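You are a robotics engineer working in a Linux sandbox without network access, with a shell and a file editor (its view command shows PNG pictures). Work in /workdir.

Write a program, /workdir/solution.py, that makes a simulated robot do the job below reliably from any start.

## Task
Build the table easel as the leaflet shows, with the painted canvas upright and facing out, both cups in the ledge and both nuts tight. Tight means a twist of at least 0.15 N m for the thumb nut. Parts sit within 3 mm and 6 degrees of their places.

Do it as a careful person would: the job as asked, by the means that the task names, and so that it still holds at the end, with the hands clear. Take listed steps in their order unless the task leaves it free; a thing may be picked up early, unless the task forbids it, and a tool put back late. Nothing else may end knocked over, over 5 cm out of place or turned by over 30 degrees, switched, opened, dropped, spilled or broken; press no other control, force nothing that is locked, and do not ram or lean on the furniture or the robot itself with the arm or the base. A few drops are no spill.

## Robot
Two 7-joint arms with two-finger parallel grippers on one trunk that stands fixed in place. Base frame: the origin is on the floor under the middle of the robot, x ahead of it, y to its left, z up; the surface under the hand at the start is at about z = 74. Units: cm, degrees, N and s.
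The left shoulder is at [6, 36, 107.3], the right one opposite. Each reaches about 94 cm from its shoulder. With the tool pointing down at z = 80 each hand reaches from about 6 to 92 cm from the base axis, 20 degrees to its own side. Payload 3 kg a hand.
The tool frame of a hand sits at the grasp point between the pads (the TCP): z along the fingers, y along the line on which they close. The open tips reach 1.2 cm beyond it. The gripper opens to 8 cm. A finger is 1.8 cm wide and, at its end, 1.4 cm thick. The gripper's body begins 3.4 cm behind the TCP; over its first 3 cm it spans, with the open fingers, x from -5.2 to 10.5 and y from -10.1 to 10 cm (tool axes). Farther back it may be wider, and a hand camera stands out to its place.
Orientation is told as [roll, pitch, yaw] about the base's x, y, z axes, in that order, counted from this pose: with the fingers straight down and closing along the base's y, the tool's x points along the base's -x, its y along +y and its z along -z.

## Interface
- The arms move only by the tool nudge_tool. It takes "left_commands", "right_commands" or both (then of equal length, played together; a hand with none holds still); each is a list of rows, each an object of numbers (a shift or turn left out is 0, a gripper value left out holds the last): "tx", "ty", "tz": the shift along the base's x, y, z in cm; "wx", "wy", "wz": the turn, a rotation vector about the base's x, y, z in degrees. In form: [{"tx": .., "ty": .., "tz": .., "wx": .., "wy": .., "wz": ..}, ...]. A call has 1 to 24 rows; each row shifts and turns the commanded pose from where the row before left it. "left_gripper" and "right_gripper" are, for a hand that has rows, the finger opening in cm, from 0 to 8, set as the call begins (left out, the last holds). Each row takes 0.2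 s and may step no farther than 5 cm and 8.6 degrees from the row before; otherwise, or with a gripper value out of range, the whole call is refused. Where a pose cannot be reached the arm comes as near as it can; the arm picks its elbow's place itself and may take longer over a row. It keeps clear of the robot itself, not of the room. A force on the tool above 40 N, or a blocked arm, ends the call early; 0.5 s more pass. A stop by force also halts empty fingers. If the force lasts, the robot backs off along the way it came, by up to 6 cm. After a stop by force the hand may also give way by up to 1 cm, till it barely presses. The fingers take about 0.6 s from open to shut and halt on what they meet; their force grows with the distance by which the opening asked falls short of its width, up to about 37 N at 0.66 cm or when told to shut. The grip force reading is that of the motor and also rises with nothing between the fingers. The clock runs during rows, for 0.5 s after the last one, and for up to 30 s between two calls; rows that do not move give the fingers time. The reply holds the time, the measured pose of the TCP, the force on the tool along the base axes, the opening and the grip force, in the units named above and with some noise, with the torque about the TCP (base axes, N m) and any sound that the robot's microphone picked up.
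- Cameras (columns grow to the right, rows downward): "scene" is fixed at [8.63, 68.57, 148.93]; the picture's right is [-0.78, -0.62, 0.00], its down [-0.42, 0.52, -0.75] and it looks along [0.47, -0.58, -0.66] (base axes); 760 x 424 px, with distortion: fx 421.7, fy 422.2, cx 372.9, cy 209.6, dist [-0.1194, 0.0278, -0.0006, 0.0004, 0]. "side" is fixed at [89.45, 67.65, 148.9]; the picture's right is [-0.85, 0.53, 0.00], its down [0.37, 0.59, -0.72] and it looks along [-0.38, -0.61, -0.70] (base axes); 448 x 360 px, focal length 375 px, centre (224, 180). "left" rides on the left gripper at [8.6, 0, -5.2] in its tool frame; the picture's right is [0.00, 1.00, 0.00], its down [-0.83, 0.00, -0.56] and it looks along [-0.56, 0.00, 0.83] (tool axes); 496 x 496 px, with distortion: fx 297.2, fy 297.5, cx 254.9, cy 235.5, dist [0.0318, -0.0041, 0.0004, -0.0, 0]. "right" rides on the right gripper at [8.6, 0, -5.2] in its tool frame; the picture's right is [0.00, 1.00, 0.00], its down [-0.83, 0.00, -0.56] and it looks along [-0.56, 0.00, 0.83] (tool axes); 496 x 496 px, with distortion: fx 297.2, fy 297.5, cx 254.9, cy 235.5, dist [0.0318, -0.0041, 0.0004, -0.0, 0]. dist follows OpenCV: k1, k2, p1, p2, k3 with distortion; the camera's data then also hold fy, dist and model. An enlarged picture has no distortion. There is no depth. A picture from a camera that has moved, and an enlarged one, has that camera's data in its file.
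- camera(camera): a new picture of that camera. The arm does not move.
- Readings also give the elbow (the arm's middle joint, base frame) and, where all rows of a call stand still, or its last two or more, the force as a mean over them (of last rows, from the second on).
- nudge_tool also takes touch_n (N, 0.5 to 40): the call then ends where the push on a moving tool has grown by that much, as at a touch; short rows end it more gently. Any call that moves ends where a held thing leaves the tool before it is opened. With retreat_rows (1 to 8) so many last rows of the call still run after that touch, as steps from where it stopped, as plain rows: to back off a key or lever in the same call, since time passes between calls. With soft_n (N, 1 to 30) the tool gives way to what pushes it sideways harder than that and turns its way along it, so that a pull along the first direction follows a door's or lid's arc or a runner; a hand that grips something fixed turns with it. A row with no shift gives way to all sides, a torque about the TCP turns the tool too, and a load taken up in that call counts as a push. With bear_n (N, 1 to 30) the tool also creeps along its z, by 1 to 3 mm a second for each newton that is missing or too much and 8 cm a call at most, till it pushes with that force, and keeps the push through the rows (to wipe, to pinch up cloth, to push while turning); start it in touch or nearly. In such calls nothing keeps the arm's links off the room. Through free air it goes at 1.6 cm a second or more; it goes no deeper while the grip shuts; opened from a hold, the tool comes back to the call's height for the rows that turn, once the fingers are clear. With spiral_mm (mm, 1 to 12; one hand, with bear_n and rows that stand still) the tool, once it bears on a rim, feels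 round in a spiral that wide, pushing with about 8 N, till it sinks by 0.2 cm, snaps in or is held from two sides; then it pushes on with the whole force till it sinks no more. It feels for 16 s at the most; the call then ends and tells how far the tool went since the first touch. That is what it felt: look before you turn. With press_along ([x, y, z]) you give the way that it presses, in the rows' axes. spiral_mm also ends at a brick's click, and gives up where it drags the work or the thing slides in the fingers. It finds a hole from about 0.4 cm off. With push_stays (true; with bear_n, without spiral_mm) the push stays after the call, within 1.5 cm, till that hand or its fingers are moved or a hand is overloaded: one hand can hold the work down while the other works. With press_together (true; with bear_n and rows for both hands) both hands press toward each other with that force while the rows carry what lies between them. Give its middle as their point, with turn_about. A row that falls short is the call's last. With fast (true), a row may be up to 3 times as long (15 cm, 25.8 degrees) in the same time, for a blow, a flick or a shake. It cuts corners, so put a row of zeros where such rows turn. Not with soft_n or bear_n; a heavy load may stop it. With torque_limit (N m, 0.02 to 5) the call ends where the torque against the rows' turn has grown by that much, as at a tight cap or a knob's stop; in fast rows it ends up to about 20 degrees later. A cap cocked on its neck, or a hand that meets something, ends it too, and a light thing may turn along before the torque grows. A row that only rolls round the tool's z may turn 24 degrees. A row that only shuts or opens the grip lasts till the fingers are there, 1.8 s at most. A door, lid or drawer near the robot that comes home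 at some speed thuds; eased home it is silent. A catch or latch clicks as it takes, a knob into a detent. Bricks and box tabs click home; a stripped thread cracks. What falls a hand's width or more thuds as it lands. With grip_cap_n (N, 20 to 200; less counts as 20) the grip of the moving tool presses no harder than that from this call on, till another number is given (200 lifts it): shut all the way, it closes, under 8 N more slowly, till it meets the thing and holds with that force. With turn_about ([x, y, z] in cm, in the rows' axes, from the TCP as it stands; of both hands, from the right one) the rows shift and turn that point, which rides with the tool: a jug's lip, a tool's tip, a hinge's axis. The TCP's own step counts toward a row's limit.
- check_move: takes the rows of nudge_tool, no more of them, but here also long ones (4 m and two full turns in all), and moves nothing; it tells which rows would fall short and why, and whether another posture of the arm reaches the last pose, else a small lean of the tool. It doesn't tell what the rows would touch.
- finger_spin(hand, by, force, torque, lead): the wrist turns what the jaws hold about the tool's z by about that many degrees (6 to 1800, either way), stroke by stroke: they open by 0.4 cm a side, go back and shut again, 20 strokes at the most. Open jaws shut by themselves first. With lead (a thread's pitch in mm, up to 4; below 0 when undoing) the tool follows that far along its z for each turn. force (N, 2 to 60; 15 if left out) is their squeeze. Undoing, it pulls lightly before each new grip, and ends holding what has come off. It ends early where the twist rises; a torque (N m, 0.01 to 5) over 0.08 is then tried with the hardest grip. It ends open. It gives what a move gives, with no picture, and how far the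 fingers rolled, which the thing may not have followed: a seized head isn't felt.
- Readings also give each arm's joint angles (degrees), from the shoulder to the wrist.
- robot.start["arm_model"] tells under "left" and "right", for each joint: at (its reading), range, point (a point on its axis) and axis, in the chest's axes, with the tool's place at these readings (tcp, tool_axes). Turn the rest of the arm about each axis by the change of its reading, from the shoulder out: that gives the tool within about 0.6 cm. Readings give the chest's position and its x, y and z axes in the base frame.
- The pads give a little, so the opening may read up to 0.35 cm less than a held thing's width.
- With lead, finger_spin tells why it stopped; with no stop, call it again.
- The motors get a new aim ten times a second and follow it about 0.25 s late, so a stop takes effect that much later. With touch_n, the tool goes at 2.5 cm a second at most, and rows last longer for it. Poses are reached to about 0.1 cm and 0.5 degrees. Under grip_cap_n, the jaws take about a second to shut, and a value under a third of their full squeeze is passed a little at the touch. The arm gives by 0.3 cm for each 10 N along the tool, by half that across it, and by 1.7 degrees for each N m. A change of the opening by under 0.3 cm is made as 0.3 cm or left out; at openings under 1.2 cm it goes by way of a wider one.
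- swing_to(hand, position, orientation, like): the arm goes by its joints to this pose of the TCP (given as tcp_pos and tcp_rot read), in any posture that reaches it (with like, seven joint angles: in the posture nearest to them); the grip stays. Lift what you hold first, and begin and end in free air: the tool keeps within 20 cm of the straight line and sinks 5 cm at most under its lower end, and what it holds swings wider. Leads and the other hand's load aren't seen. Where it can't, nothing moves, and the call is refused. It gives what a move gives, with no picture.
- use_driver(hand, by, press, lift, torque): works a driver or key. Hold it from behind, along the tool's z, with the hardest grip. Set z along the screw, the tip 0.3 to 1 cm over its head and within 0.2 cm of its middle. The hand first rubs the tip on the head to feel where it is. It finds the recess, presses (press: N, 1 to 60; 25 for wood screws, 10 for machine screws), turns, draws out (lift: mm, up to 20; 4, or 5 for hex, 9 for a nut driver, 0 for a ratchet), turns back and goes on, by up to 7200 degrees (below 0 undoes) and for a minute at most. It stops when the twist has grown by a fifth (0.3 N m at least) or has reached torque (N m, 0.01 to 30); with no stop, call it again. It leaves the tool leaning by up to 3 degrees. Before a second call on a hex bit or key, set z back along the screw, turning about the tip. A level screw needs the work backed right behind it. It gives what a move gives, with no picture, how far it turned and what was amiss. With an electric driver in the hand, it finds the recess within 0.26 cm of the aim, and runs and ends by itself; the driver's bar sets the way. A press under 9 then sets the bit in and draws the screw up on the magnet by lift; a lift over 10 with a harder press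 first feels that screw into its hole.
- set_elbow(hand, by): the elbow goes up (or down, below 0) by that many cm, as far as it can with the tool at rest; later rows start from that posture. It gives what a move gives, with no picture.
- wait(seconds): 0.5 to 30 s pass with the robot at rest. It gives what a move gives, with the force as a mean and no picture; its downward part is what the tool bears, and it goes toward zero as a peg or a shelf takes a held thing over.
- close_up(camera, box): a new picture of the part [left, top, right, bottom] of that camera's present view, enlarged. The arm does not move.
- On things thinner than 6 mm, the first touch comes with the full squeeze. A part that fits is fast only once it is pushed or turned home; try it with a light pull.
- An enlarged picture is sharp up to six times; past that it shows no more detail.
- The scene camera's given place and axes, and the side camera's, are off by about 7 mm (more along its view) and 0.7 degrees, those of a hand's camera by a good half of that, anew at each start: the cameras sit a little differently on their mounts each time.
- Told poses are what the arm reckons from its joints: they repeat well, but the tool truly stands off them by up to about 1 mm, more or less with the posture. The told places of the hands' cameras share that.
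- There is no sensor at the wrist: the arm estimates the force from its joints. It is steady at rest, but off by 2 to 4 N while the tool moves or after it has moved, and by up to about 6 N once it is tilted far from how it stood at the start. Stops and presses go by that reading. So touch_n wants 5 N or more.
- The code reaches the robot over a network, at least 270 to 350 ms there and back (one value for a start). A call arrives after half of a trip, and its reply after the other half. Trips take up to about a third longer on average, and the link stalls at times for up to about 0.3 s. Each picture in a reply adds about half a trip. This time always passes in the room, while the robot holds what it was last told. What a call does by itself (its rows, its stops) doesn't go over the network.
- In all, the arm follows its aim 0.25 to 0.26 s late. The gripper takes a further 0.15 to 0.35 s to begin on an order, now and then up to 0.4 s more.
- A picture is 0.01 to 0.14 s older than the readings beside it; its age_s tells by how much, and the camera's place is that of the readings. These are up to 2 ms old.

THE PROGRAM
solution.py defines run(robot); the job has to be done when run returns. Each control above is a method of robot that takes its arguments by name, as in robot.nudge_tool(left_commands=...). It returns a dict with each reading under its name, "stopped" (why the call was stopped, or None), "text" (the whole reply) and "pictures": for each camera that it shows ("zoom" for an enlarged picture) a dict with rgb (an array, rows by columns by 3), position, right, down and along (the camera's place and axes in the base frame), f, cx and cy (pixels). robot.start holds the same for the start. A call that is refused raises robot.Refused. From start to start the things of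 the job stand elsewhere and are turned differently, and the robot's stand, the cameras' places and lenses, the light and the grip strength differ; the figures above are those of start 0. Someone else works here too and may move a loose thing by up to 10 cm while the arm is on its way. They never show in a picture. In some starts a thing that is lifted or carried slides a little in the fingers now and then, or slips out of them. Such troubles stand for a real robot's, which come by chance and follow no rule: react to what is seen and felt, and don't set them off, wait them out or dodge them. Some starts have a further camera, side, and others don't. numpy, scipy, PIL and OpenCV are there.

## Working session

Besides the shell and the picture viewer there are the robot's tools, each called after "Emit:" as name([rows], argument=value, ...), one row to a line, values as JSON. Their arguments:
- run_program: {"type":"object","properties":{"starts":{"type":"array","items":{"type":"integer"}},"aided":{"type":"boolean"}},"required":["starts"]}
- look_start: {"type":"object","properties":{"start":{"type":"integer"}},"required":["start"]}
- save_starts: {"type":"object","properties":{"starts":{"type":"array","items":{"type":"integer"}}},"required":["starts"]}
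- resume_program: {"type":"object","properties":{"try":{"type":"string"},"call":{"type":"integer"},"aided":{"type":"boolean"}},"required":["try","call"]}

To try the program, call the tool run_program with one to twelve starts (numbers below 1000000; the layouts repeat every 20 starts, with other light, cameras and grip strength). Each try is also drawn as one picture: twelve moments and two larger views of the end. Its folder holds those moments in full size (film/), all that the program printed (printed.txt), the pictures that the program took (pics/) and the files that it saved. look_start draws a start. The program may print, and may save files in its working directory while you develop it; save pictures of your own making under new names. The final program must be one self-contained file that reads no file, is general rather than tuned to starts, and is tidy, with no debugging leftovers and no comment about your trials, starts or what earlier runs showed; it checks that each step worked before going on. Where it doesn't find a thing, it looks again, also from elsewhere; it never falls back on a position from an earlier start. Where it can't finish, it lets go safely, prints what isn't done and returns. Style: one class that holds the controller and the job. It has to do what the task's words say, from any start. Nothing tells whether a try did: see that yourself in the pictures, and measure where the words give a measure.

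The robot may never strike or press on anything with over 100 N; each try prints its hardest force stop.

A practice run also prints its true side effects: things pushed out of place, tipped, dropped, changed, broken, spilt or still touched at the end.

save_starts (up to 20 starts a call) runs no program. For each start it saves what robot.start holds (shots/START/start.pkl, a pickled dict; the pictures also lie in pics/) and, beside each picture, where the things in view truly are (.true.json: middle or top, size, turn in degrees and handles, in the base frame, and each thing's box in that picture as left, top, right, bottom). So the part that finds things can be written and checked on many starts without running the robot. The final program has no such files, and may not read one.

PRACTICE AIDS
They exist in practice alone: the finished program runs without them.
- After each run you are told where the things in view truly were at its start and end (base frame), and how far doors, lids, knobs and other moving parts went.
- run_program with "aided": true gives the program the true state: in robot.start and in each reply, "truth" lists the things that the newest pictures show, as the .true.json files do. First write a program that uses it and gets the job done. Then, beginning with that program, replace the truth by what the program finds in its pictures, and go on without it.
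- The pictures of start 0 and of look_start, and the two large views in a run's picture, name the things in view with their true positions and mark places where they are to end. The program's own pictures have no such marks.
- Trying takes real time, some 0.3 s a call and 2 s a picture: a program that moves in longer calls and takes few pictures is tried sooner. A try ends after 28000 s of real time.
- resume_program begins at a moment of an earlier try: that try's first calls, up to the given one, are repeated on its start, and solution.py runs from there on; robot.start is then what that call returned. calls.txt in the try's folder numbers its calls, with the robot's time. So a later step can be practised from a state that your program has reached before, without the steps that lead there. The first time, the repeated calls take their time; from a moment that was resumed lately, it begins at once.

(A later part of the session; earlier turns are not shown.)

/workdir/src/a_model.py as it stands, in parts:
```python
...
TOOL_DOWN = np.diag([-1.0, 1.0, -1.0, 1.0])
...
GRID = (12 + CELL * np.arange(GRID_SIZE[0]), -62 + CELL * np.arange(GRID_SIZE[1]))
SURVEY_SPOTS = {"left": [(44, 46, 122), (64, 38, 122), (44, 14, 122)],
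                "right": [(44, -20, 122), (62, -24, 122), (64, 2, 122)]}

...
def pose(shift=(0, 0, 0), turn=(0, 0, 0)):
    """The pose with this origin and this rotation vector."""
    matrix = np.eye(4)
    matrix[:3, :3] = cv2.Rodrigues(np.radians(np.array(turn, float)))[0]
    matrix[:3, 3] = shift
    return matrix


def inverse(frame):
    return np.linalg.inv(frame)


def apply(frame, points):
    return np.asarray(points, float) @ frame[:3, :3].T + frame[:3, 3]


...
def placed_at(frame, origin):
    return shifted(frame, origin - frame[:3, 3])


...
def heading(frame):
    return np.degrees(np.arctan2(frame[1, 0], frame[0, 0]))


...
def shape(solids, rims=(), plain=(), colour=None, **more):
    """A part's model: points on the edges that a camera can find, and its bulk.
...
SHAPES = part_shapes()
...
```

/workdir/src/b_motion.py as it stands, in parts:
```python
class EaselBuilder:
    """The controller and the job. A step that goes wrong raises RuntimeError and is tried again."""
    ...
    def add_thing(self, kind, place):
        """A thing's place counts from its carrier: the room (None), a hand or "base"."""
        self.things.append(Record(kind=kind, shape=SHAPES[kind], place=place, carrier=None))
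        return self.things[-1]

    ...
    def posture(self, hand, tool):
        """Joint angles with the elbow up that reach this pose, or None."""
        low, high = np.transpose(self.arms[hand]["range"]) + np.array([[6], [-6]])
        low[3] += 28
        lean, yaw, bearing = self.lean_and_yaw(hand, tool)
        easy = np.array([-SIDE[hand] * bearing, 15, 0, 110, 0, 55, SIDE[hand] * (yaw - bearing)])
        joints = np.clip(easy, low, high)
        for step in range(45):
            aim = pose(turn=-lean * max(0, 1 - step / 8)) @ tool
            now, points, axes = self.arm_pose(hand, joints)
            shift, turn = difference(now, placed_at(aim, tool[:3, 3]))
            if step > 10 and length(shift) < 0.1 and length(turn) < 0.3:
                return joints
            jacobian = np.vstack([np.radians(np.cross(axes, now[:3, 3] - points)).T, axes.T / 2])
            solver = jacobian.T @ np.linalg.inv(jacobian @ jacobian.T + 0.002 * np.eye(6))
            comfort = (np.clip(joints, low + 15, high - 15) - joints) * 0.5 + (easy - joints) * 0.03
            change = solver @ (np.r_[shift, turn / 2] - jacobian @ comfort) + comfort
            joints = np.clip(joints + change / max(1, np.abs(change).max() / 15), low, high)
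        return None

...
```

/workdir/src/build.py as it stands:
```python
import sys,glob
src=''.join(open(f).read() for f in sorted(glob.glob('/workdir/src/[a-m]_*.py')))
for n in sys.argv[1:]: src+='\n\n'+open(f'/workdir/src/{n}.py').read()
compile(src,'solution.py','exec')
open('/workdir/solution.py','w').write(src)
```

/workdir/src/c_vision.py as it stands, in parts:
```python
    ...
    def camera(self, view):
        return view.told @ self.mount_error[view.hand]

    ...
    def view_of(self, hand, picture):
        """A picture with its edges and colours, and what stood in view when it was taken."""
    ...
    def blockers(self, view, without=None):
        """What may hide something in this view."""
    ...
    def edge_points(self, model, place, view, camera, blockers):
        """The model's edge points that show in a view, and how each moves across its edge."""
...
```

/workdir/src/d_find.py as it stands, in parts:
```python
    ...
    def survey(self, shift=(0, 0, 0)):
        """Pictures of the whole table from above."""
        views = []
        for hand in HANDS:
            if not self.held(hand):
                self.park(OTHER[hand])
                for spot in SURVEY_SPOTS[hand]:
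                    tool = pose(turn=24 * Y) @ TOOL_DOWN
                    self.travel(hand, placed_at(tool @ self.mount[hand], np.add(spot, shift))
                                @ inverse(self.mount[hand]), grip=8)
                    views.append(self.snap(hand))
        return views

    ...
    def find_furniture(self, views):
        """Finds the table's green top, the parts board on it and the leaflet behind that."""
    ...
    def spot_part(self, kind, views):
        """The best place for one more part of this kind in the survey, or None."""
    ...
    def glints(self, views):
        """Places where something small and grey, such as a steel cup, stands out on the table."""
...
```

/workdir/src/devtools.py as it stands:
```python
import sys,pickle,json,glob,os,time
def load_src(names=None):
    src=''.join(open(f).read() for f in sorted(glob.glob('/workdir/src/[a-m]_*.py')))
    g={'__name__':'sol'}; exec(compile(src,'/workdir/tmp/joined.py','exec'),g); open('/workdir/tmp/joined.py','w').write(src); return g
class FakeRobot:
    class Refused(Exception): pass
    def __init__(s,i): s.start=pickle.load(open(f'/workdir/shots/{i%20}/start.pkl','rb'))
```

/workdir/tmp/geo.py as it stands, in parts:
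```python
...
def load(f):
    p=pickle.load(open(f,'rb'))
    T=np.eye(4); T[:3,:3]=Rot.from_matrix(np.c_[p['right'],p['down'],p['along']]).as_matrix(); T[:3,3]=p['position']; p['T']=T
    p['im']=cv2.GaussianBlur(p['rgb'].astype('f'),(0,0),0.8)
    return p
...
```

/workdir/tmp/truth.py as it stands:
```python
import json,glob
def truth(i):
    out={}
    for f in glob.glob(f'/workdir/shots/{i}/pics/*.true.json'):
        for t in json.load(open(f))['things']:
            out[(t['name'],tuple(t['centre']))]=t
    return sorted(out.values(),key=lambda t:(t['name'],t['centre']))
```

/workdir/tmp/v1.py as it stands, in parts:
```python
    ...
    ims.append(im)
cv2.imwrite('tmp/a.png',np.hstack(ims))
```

```bash
cd /workdir; cat > tmp/t2.py <<'E'
import sys; sys.path.insert(0,'src')
from devtools import *
globals().update(load_src()); np.set_printoptions(precision=0,suppress=True,linewidth=150)
b=EaselBuilder(FakeRobot(0))
for pitch in (24,16):
  for h,s in [('left',(64,38,122)),('right',(62,-24,122)),('right',(64,2,122)),('right',(58,0,121)),('right',(58,-2,120))]:
    tool = pose(turn=pitch * Y) @ TOOL_DOWN
    T=placed_at(tool @ b.mount[h], np.array(s))@ inverse(b.mount[h]); print(pitch,s,b.posture(h,T))
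E
python3 tmp/t2.py
```

```text
24 (64, 38, 122) [ -1.  38.  -0.  52.  -1. 115.  -2.]
24 (62, -24, 122) [  9.  34.   1.  57.   4. 112.  10.]
24 (64, 2, 122) None
24 (58, 0, 121) None
24 (58, -2, 120) None
16 (64, 38, 122) [ -1.  31.  -0.  61.  -0. 104.  -2.]
16 (62, -24, 122) [  9.  28.   1.  65.   2. 102.  10.]
16 (64, 2, 122) None
16 (58, 0, 121) None
16 (58, -2, 120) [ 26.  38.   2.  54.   6. 103.  29.]
```

```bash
cd /workdir; python3 - <<'E'
s=open('src/b_motion.py').read()
s=s.replace("""            change = solver @ (np.r_[shift, turn / 2] - jacobian @ comfort) + comfort
""","""            comfort *= step < 25
            change = solver @ (np.r_[shift, turn / 2] - jacobian @ comfort) + comfort
""")
open('src/b_motion.py','w').write(s)
s=open('src/a_model.py').read()
s=s.replace("[(44, 46, 122), (64, 38, 122), (44, 14, 122)]","[(42, 46, 121), (62, 38, 121), (42, 14, 121)]").replace("[(44, -20, 122), (62, -24, 122), (64, 2, 122)]","[(42, -20, 121), (62, -26, 121), (57, -3, 120)]")
open('src/a_model.py','w').write(s)
s=open('src/d_find.py').read()
s=s.replace("pose(turn=24 * Y)","pose(turn=18 * Y)")
open('src/d_find.py','w').write(s)
E
sed -i 's/(24,16)/(18,)/; s/(58,-2,120)/(57,-3,120)/' tmp/t2.py; python3 tmp/t2.py; python3 src/build.py x_survey
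```

```text
18 (64, 38, 122) [ -1.  33.  -0.  59.  -0. 107.  -2.]
18 (62, -24, 122) [  9.  30.   1.  63.   3. 104.  10.]
18 (64, 2, 122) None
18 (58, 0, 121) None
18 (57, -3, 120) [ 26.  34.   2.  59.   7. 102.  28.]
```

Emit:
run_program(starts=[10], aided=true)

```text
start 10: the program ran to its end; ended at 45 s after 32 calls; force stops 0; side effects: none; picture: runs/009_start10/film.png
truly, at the start (base frame, cm): easel base middle [60.1, 12.1, 76.2], turned -90.0 degrees; front stretcher middle [55.6, 34.0, 75.8], turned -90.0 degrees; upright middle [45.9, 37.5, 75.8], turned -155.0 degrees; corner brace middle [47.4, -2.0, 75.6], turned -110.0 degrees; corner brace middle [47.4, -9.7, 75.6], turned -110.0 degrees; upright middle [50.9, 37.5, 75.8], turned -155.0 degrees; corner brace middle [47.5, -17.4, 75.6], turned -110.0 degrees; corner brace middle [47.5, -25.1, 75.6], turned -110.0 degrees; canvas ledge middle [73.7, 39.2, 75.7], turned 65.0 degrees; painted canvas middle [69.7, -9.9, 82.4], turned -90.0 degrees; clamp rail middle [61.5, -9.4, 75.8], turned -90.0 degrees; dipper cup middle [75.9, 5.8, 75.7], turned 18.0 degrees; dipper cup middle [39.0, 8.6, 75.5], turned 93.0 degrees; thumb nut middle [47.6, 5.9, 75.5], turned -43.0 degrees; thumb nut middle [55.4, 0.4, 75.5], turned -7.0 degrees; long grey parts board middle [58.1, 12.1, 75.0], turned -90.0 degrees
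truly, at the end (base frame, cm): easel base middle [60.1, 12.1, 76.2], turned -90.0 degrees; front stretcher middle [55.6, 34.0, 75.8], turned -90.0 degrees; upright middle [45.9, 37.5, 75.8], turned -155.0 degrees; corner brace middle [47.4, -2.0, 75.6], turned -110.0 degrees; corner brace middle [47.4, -9.7, 75.6], turned -110.0 degrees; upright middle [50.9, 37.5, 75.8], turned -155.0 degrees; corner brace middle [47.5, -17.4, 75.6], turned -110.0 degrees; corner brace middle [47.5, -25.1, 75.6], turned -110.0 degrees; canvas ledge middle [73.7, 39.2, 75.7], turned 65.0 degrees; painted canvas middle [69.7, -9.9, 82.4], turned -90.0 degrees; clamp rail middle [61.5, -9.4, 75.8], turned -90.0 degrees; dipper cup middle [75.9, 5.8, 75.7], turned 18.0 degrees; dipper cup middle [39.0, 8.6, 75.5], turned 93.0 degrees; thumb nut middle [47.6, 5.9, 75.5], turned -43.0 degrees; thumb nut middle [55.4, 0.4, 75.5], turned -7.0 degrees; long grey parts board middle [58.1, 12.1, 75.0], turned -90.0 degrees
[0. 0. 0. 0. 0. 0.] [0. 0. 0. 0. 0. 0.]
[[0.0, 0.0, 0.06, 0.14, 0.14, 0.14], [0.0, 0.0, 0.6, 0.5, 0.5, 0.5]]
```

```bash
cd /workdir; cat >> src/devtools.py <<'E'
sys.path.insert(0,'/workdir/tmp')
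from truth import truth
def load_survey(b,f):
    vs=[]
    for hand,lens,frames in pickle.load(open(f,'rb')):
        b.readings=dict(b.readings)
        for h in ('left','right'):
            T=frames[h]; b.readings[h+'_tcp_pos']=T[:3,3]
            from scipy.spatial.transform import Rotation
            import numpy as np
            b.readings[h+'_tcp_rot']=Rotation.from_matrix(T[:3,:3]@np.diag([-1,1,-1])).as_euler('xyz',degrees=True)
        vs.append(b.view_of(hand,lens))
    return vs
E
cat > tmp/t3.py <<'E'
import sys; sys.path.insert(0,'src')
from devtools import *
globals().update(load_src()); np.set_printoptions(precision=1,suppress=True,linewidth=150)
d=sys.argv[1]; i=int(d.split('start')[1].strip('/'))
b=EaselBuilder(FakeRobot(i)); vs=load_survey(b,d+'/survey.pkl')
t=time.time(); b.find_furniture(vs)
for k in ['canvas','base','ledge','rail','upright','stretcher','brace','nut']:
    for n in range(SHAPES[k].count):
        p=b.spot_part(k,vs)
        if p is None: print('missing',k)
        else: b.add_thing(k,p)
print(time.time()-t)
for th in b.things: print(th.kind,apply(th.place,th.shape.middle),'%.0f'%heading(th.place),end='; ')
print([(s[:2].round().tolist(),round(float(v)*1000,1)) for s,v in b.glints(vs)])
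ims=[]
for v in vs:
    im=v.lens['rgb'][:,:,::-1].copy()
    for th in b.things:
        m=b.edge_points(th.shape,th.place,v,b.camera(v),b.blockers(v,th))
        for u in m.pixels: im[int(round(u[1])),int(round(u[0]))]=(0,0,255)
    ims.append(im[::-1,::-1])
cv2.imwrite('tmp/a.png',np.vstack([np.hstack(ims[:3]),np.hstack(ims[3:])]))
E
python3 tmp/t3.py runs/009_start10
```

```text
36.701637506484985
board [58.  12.  74.3] -90; leaflet [94.6  4.4 87.2] -88; canvas [ 70.  -10.4  82. ] -90; base [60.1 11.9 76. ] -90; ledge [73.6 39.2 75.6] 65; rail [61.8 -9.9 75.6] -90; upright [45.8 37.6 75.4] 0; upright [50.9 37.6 75.5] 0; stretcher [55.5 34.  75.7] -90; brace [ 47.7 -25.6  75.5] -100; brace [ 47.6 -10.2  75. ] -95; brace [ 47.7 -17.9  75.4] -90; brace [47.5 -2.4 74.9] -79; nut [47.8  5.7 74.6] -0; nut [55.8  0.1 74.5] 1; [([38.0, 8.0], 37.8), ([38.0, 53.0], 18.6), ([77.0, 6.0], 17.5), ([44.0, -40.0], 17.1), ([43.0, -48.0], 11.8), ([64.0, -41.0], 11.0), ([64.0, -54.0], 8.3), ([38.0, -30.0], 8.1)]
```

View /workdir/tmp/a.png

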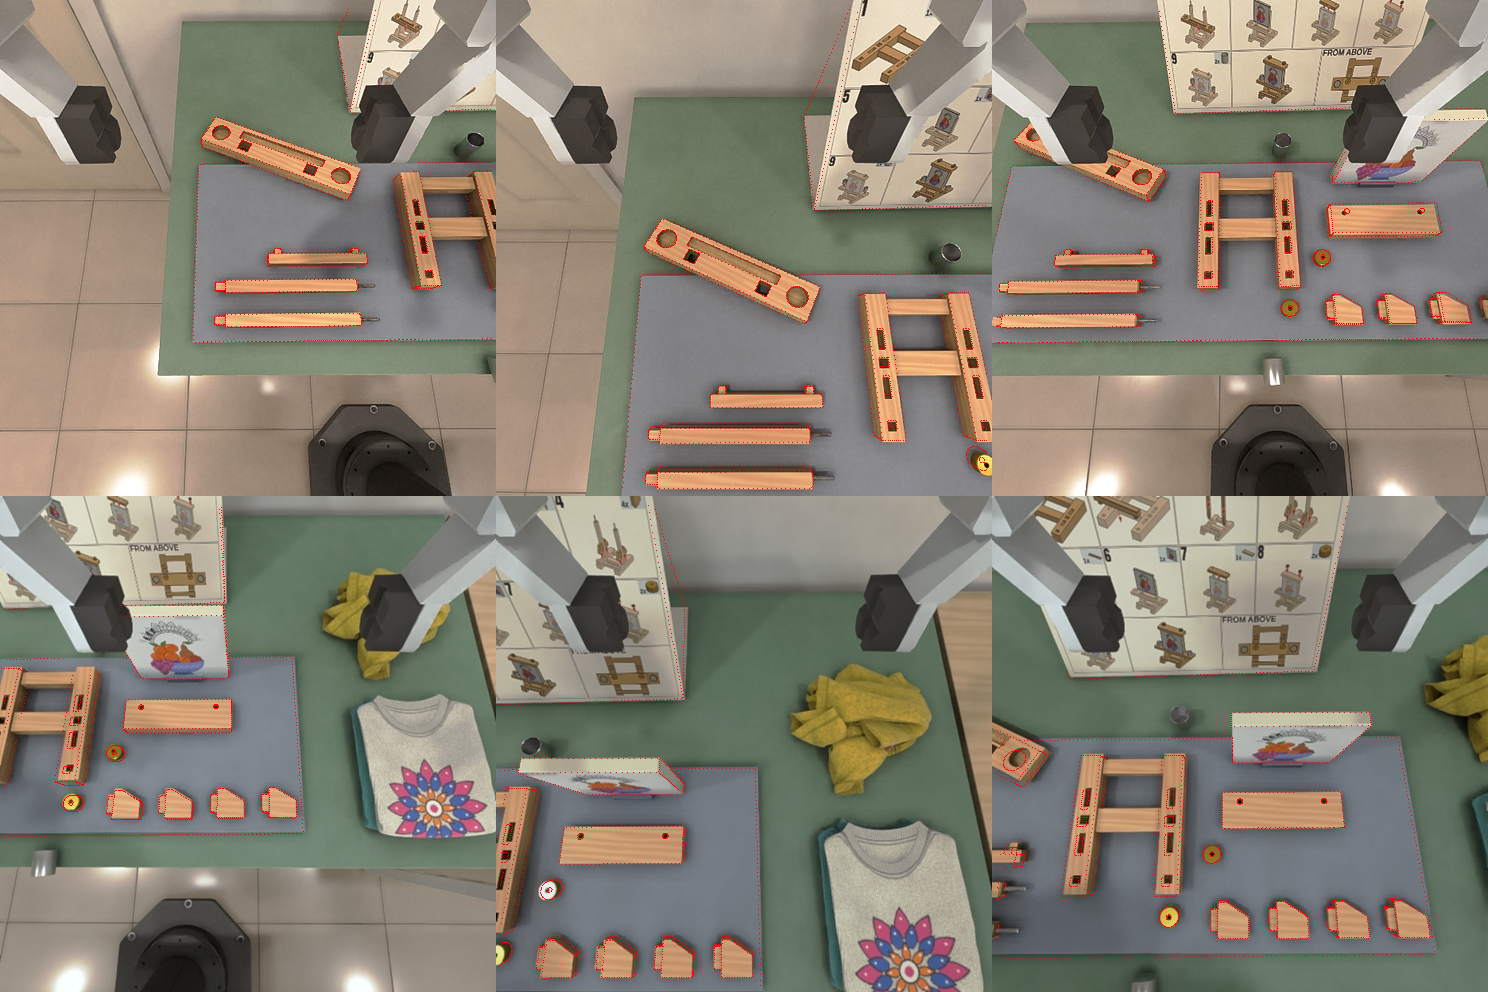

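```bash
cd /workdir && ls -la . src tmp runs && wc -l src/*.py
```

```text
.:
total 84
drwxr-xr-x  8 agent agent  4096 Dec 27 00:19 .
drwxr-xr-x 22 root  root   4096 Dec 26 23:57 ..
drwxr-xr-x  2 agent agent  4096 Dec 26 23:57 pics
drwxr-xr-x 14 agent agent  4096 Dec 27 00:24 runs
drwxr-xr-x 22 agent agent  4096 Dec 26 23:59 shots
-rw-r--r--  1 agent agent 46402 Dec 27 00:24 solution.py
drwxr-xr-x  2 agent agent  4096 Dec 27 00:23 src
drwxr-xr-x  3 agent agent  4096 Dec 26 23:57 start0
drwxr-xr-x  2 agent agent  4096 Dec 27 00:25 tmp

runs:
total 56
drwxr-xr-x 14 agent agent 4096 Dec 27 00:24 .
drwxr-xr-x  8 agent agent 4096 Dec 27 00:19 ..
drwxr-xr-x  3 agent agent 4096 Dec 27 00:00 002_start4
drwxr-xr-x  4 agent agent 4096 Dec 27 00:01 003_start0
drwxr-xr-x  4 agent agent 4096 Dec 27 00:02 004_start0
drwxr-xr-x  4 agent agent 4096 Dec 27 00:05 005_start0
drwxr-xr-x  4 agent agent 4096 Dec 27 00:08 006_start0
drwxr-xr-x  4 agent agent 4096 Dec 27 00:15 007_start10
drwxr-xr-x  4 agent agent 4096 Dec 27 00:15 007_start12
drwxr-xr-x  4 agent agent 4096 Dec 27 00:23 008_start10
drwxr-xr-x  4 agent agent 4096 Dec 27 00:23 008_start12
drwxr-xr-x  4 agent agent 4096 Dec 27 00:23 008_start15
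drwxr-xr-x  4 agent agent 4096 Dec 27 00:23 008_start19
drwxr-xr-x  4 agent agent 4096 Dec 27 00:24 009_start10

src:
total 72
drwxr-xr-x 2 agent agent  4096 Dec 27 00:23 .
drwxr-xr-x 8 agent agent  4096 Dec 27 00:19 ..
-rw-r--r-- 1 agent agent 12994 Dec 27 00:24 a_model.py
-rw-r--r-- 1 agent agent 11543 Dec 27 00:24 b_motion.py
-rw-r--r-- 1 agent agent   247 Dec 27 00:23 build.py
-rw-r--r-- 1 agent agent 12187 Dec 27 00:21 c_vision.py
-rw-r--r-- 1 agent agent  8977 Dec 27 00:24 d_find.py
-rw-r--r-- 1 agent agent   958 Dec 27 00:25 devtools.py
-rw-r--r-- 1 agent agent   699 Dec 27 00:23 x_survey.py

tmp:
total 8388
drwxr-xr-x 2 agent agent    4096 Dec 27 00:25 .
drwxr-xr-x 8 agent agent    4096 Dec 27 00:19 ..
-rw-r--r-- 1 agent agent 2066231 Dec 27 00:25 a.png
-rw-r--r-- 1 agent agent 4476347 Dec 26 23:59 all.png
-rw-r--r-- 1 agent agent 1940641 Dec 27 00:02 b.png
-rw-r--r-- 1 agent agent    2526 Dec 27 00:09 cal.py
-rw-r--r-- 1 agent agent     600 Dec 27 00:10 cal0.pkl
-rw-r--r-- 1 agent agent    1616 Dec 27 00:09 geo.py
-rw-r--r-- 1 agent agent   45701 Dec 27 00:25 joined.py
-rw-r--r-- 1 agent agent    2670 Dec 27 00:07 lib.py
-rw-r--r-- 1 agent agent    2099 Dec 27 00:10 meas.py
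-rw-r--r-- 1 agent agent     610 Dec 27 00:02 mont.py
-rw-r--r-- 1 agent agent    1996 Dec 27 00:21 t1.py
-rw-r--r-- 1 agent agent     468 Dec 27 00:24 t2.py
-rw-r--r-- 1 agent agent    1060 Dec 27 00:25 t3.py
-rw-r--r-- 1 agent agent     272 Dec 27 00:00 truth.py
-rw-r--r-- 1 agent agent     996 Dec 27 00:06 v1.py
  288 src/a_model.py
  237 src/b_motion.py
    5 src/build.py
  208 src/c_vision.py
  159 src/d_find.py
   20 src/devtools.py
   14 src/x_survey.py
  931 total
```

```bash
cd /workdir && cat src/a_model.py
```

```text
"""Builds the table easel with two arms, guided by the hand cameras and by touch.

Lengths are in cm, angles in degrees, forces in N. A pose is a 4 x 4 matrix. The easel's axes
are x across, y to the back and z up, and each part has these axes once it is in its place.
"""
import itertools
from types import SimpleNamespace as Record

import cv2
import numpy as np
from scipy import ndimage
from scipy.spatial import ConvexHull
from scipy.spatial.transform import Rotation

X, Y, Z = np.eye(3)
HANDS = ("left", "right")
OTHER = {"left": "right", "right": "left"}
SIDE = {"left": 1, "right": -1}
TOOL_DOWN = np.diag([-1.0, 1.0, -1.0, 1.0])
TABLE_TOP = 74.0
BOARD_THICKNESS = 0.9
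CELL = 0.35
GRID_SIZE = (260, 420)
GRID = (12 + CELL * np.arange(GRID_SIZE[0]), -62 + CELL * np.arange(GRID_SIZE[1]))
SURVEY_SPOTS = {"left": [(42, 46, 121), (62, 38, 121), (42, 14, 121)],
                "right": [(42, -20, 121), (62, -26, 121), (57, -3, 120)]}


# ---------------------------------------------------------------- poses

def pose(shift=(0, 0, 0), turn=(0, 0, 0)):
    """The pose with this origin and this rotation vector."""
    matrix = np.eye(4)
    matrix[:3, :3] = cv2.Rodrigues(np.radians(np.array(turn, float)))[0]
    matrix[:3, 3] = shift
    return matrix


def inverse(frame):
    return np.linalg.inv(frame)


def apply(frame, points):
    return np.asarray(points, float) @ frame[:3, :3].T + frame[:3, 3]


def length(vector):
    return np.linalg.norm(vector, axis=-1)


def unit(vector):
    vector = np.asarray(vector, float)
    return vector / np.maximum(length(vector), 1e-9)[..., None]


def shifted(frame, shift):
    return pose(shift) @ frame


def placed_at(frame, origin):
    return shifted(frame, origin - frame[:3, 3])


def difference(start, end):
    """The shift and the rotation vector that lead from one pose to another."""
    turn = Rotation.from_matrix(end[:3, :3] @ start[:3, :3].T).as_rotvec(degrees=True)
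    return end[:3, 3] - start[:3, 3], turn


def between(start, end, share):
    shift, turn = difference(start, end)
    return placed_at(pose(turn=turn * share) @ start, start[:3, 3] + shift * share)


def swing(start, end):
    """The smallest rotation vector that turns one direction into another."""
    axis = np.cross(start, end)
    return unit(axis) * np.degrees(np.arctan2(length(axis), np.dot(start, end)))


def frame_of(origin, z_axis, x_towards):
    z_axis = unit(z_axis)
    y_axis = unit(np.cross(z_axis, x_towards))
    matrix = np.eye(4)
    matrix[:3] = np.column_stack([np.cross(y_axis, z_axis), y_axis, z_axis, origin])
    return matrix


def heading(frame):
    return np.degrees(np.arctan2(frame[1, 0], frame[0, 0]))


# ---------------------------------------------------------------- shapes

def solid(corners):
    """A convex body: its corners, its planes and its edges with their two face normals."""
    corners = np.unique(np.round(corners, 5), axis=0)
    hull = ConvexHull(corners)
    edges = []
    for face, neighbours in enumerate(hull.neighbors):
        for k, other in enumerate(neighbours):
            normals = hull.equations[[face, other], :3]
            if other > face and normals[0] @ normals[1] < 0.9999:
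                edges.append((*corners[np.delete(hull.simplices[face], k)], *normals))
    return Record(corners=corners, planes=np.unique(hull.equations.round(4), axis=0),
                  edges=edges, faces=corners[hull.simplices])


def rectangle(x, y, width, depth):
    return np.array([x, y]) + np.array([[-1, -1], [1, -1], [1, 1], [-1, 1]]) * [width, depth] / 2


def circle(x, y, radius, sides=24):
    angles = np.arange(sides) * 2 * np.pi / sides
    return np.column_stack([x + radius * np.cos(angles), y + radius * np.sin(angles)])


def prism(outline, bottom, top, bevels=(0, 0), frame=np.eye(4)):
    """A solid over an outline, with its lower and upper end bevelled."""
    middle, half = outline.mean(0), np.ptp(outline, axis=0) / 2
    levels = [(bottom, bevels[0]), (bottom + bevels[0], 0), (top - bevels[1], 0), (top, bevels[1])]
    return solid(apply(frame, [[*(middle + (point - middle) * (1 - inset / half)), z]
                               for z, inset in levels for point in outline]))


def rim(outline, z, facing=1):
    """The edges round a hole in a level face."""
    points = np.column_stack([outline, np.full(len(outline), z)])
    return [(a, b, facing * Z, facing * Z) for a, b in zip(points, np.roll(points, 1, axis=0))]


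def depth_in(planes, points):
    """How far points lie outside a convex body; below zero inside."""
    return (points @ planes[:, :3].T + planes[:, 3]).max(axis=1)


def surface_points(solids, spacing=0.7):
    points = []
    for a, b, c in np.concatenate([body.faces for body in solids]):
        steps = int(max(length(b - a), length(c - a), length(c - b)) / spacing) + 1
        u, v = np.mgrid[:steps + 1, :steps + 1].reshape(2, -1) / steps
        points.append((a + np.outer(u, b - a) + np.outer(v, c - a))[u + v <= 1.001])
    points = np.concatenate(points)
    keep = np.unique(np.round(points / spacing), axis=0, return_index=True)[1]
    return np.concatenate([points[keep]] + [body.corners for body in solids])


def shape(solids, rims=(), plain=(), colour=None, **more):
    """A part's model: points on the edges that a camera can find, and its bulk.

    Plain solids add to the bulk but give no edges.
    """
    bodies = list(solids) + list(plain)
    edges = [(body, edge) for body in solids for edge in body.edges] + [(None, e) for e in rims]
    rows = []
    for number, (owner, (a, b, first, second)) in enumerate(edges):
        count = int(np.ceil(length(b - a) / min(0.6, 0.2 + 0.03 * length(b - a))))
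        points = a + np.outer((np.arange(count) + 0.5) / count, b - a)
        for body in bodies:
            if owner is not None and body is not owner:
                points = points[depth_in(body.planes, points) > 0.07]
        rows += [[*p, *unit(b - a), *first, *second, number] for p in points]
    rows = np.array(rows)
    corners = np.concatenate([body.corners for body in bodies])
    normals = rows[:, 6:12].reshape(-1, 2, 3)
    bend = (normals[:, 0] * normals[:, 1]).sum(1)
    return Record(solids=bodies, points=rows[:, :3], along=rows[:, 3:6], normals=normals,
                  edge=rows[:, 12].astype(int), sharp=(bend < 0.6) | (bend > 0.9999),
                  corners=corners, middle=(corners.min(0) + corners.max(0)) / 2,
                  size=length(np.ptp(corners, axis=0)), colour=colour, **more)


def gripper_solids(opening):
    """The hand in its tool frame; the first two solids are the finger tips."""
    solids = [prism(rectangle(0, s * (opening / 2 + 0.7), 1.8, 1.4), -0.95, 1.2) for s in (-1, 1)]
    for s in (-1, 1):
        solids.append(solid([[x, s * (opening / 2 + y), z] for x in (-0.95, 0.95) for y, z in
                             [(0.7, -0.9), (1.4, -0.9), (2.6, -2.4), (2.6, -3.4), (1.2, -3.4)]]))
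    return solids + HAND_BODY


HAND_BODY = [
    prism(rectangle(0, 0, 3.9, 20.6), -11.2, -3.4),
    prism(rectangle(-4.05, 0, 2.4, 3.4), -8.2, -4.45),
    prism(rectangle(0, 0.7, 4.6, 19.6), -15.3, -11.2),
    prism(circle(0, 0, 4.7, 10), -25.0, -11.0),
    prism(rectangle(0, 0, 1.1, 1.1), 0, 5.8, frame=pose((2.8, 0, -9.7), (0, 69, 0))),
    prism(rectangle(0, 0, 2.8, 2.9), -1.2, 1.2, frame=pose((9.0, 0, -6.75), (0, -34, 0))),
]


def grasp(point, approach, camera_side, tilt, width):
    """A hold on a part: the tool's pose in the part's frame, and the width between the pads.

    A tilt above zero raises the camera away from the part, one below zero lowers it.
    """
    frame = frame_of(point, approach, camera_side) @ pose(turn=(0, tilt, 0))
    return Record(frame=frame, width=width)


def part_shapes():
    """The parts as the leaflet names them.

    rests: the part's axes that can point up when it lies loose; turns: turns about z that
    leave it the same; grasps: holds that can put it in its place; lifts: further holds that
    only get it off the table; lead: how far it goes in.
    """
    both = (-1, 1)
    quarters = [pose(turn=(0, 0, angle))[:3, :3] for angle in (0, 90, 180, 270)]
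    twelfths = [pose(turn=(0, 0, angle))[:3, :3] for angle in range(0, 360, 30)]
    holes = [(0, 1.28, 1.28), (-3.1, 0.88, 2.68), (3.1, 0.88, 2.68), (-7.7, 1.08, 1.08)]
    brace_side = np.array([[-2.2, 0], [2.1, 0], [2.1, 4], [-0.4, 4], [-2.2, 1]])
    return {
        "base": shape(
            [prism(rectangle(6 * s, 0, 3, 19), 0, 2.6) for s in both],
            [e for s in both for y, w, d in holes for e in rim(rectangle(6 * s, y, w, d), 2.6)],
            [prism(rectangle(0, 0, 9, 3.2), 0, 2.2), prism(rectangle(0, 7.8, 9, 2.4), 0, 2.2)],
            "warm", count=1, rests=[Z], turns=[0], lead=0, lifts=[],
            grasps=[grasp((0, 0, 1.5), -Z, s * X, 0, 3.2) for s in both]
            + [grasp((6 * r, 0.8, 1.5), -Z, s * Y, 0, 3) for r in both for s in both]),
        "stretcher": shape(
            [prism(rectangle(0, 0, 15, 1.8), 0, 1.6, (0.05, 0.05))]
            + [prism(rectangle(6 * s, 0, 1, 1), -1, 0, (0.12, 0)) for s in both],
            colour="warm", count=1, rests=[Y, Z, -Z], turns=[0, 180], lead=1.0,
            grasps=[grasp((0, 0, 1.2), -Z, s * X, 0, 1.8) for s in both],
            lifts=[grasp((3.8 * s, 0.75 * up, 0.8), -up * Y, -s * X, tilt, 1.6)
                   for tilt in (35, 25) for s in both for up in both]
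            + [grasp((3.8 * s, 0, 0.05), Z, -s * X, 25, 1.8) for s in both]),
        "upright": shape(
            [prism(rectangle(0, 0, 1.8, 1.8), 0, 19.8, (0.05, 0.3)),
             prism(rectangle(0, 0, 1.2, 1.2), -1.6, 0, (0.14, 0))],
            plain=[prism(circle(0, 0, 0.3, 8), 19.8, 22.6)],
            colour="warm", count=2, rests=[Y], turns=[0, 90, 180, 270], lead=1.6, lifts=[],
            grasps=[grasp(q @ (0, 0.7, 8), q @ -Y, -Z, 30, 1.8) for q in quarters]),
        "brace": shape(
            [solid([[0.7 * s, y, z] for s in both for y, z in brace_side]),
             prism(rectangle(0, 0, 0.8, 2.6), -1, 0, (0.12, 0))],
            colour="warm", count=4, rests=[X, -X, -Y, -Z], turns=[0], lead=1.0,
            grasps=[grasp((0, -0.3, 2.3), -Z, -Y, -35, 1.4)],
            lifts=[grasp((0.8 * s, -0.05, 0.6), -s * X, -Z, tilt, 4.3)
                   for tilt in (-12, 0) for s in both]
            + [grasp((0, 0, 1.6), Y, Z, 0, 1.4), grasp((0, 0.8, 0.8), Z, Y, 0, 1.4)]),
        "ledge": shape(
            [prism(rectangle(0, 0, 27, 5.6), 0, 1.8)],
            rim(rectangle(0, -1.15, 15.2, 1.7), 1.8)
            + [e for s in both for e in rim(circle(11 * s, 0, 1.6), 1.8)
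               + rim(rectangle(6 * s, 1, 1.92, 1.92), 1.8)
               + rim(rectangle(6 * s, 1, 1.92, 1.92), 0, -1)],
            colour="warm", count=1, rests=[Z], turns=[0], lead=18.6, lifts=[],
            grasps=[grasp((10.6 * s, 0, 1.7), -Z, s * X, -25, 5.6) for s in both]),
        "canvas": shape(
            [prism(rectangle(0, 0, 15, 1.6), 0, 15)],
            colour="white", count=1, rests=[Z], turns=[0], lead=1.0, lifts=[],
            grasps=[grasp((1.5 * s, 0, 13.9), -Z, s * X, 0, 1.6) for s in both]),
        "rail": shape(
            [prism(rectangle(0, 0, 17, 5), 0, 1.8)],
            [e for s in both for z, facing in ((1.8, 1), (0, -1))
             for e in rim(circle(6 * s, 1.2, 0.42, 16), z, facing)],
            colour="warm", count=1, rests=[Z], turns=[0], lead=2.8, lifts=[],
            grasps=[grasp((0, 0, 1.5), -Z, s * X, 0, 5) for s in both]),
        "nut": shape(
            [prism(circle(0, 0, 1.23), 0, 1.2, (0.08, 0.08))], rim(circle(0, 0, 0.335, 12), 1.2),
            colour="warm", count=2, rests=[Z], turns=range(0, 360, 30), lead=0, lifts=[],
            grasps=[grasp((0, 0, 1.45), -Z, q @ X, 0, 2.45) for q in twelfths]),
        "cup": shape(
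            [prism(circle(0, 0, 1.5), 0, 3.4)], rim(circle(0, 0, 1.4), 3.4),
            count=2, rests=[Z, X, -Z], turns=range(0, 360, 30), lead=1.0, lifts=[],
            grasps=[grasp((offset * q @ X) + 2.4 * Z, -Z, q @ X, tilt, 3)
                    for tilt, offset in ((-30, 0), (-48, 0.15)) for q in twelfths]),
    }


SHAPES = part_shapes()
SHAPES["board"] = shape([prism(rectangle(0, 0, 82, 30), 0, BOARD_THICKNESS)], turns=[0, 180])
SHAPES["leaflet"] = shape([solid([[x, y, z] for x in (-21, 21) for y, z in
                                  [(0, 0), (13, 26.5), (19.3, 0)]])], turns=[0])
STUD = shape([prism(circle(0, 0, 0.28, 16), 0, 2.8, (0, 0.07))])

# The leaflet's steps, each with its part's pose on the base.
STEPS = (
    [("stretcher", pose((0, -7.7, 2.6)))]
    + [("upright", pose((x, 0, 2.6))) for x in (6, -6)]
    + [("brace", pose((x, 0, 2.6), (0, 0, yaw)) @ pose((0, -3.1, 0)))
       for yaw in (0, 180) for x in (6, -6)]
    + [("ledge", pose((0, -1, 6.6))), ("canvas", pose((0, -2.15, 7.5))),
       ("rail", pose((0, -1.2, 22.5)))]
    + [("nut", pose((x, 0, 24.3))) for x in (6, -6)]
    + [("cup", pose((x, -1, 7.4))) for x in (11, -11)])
```

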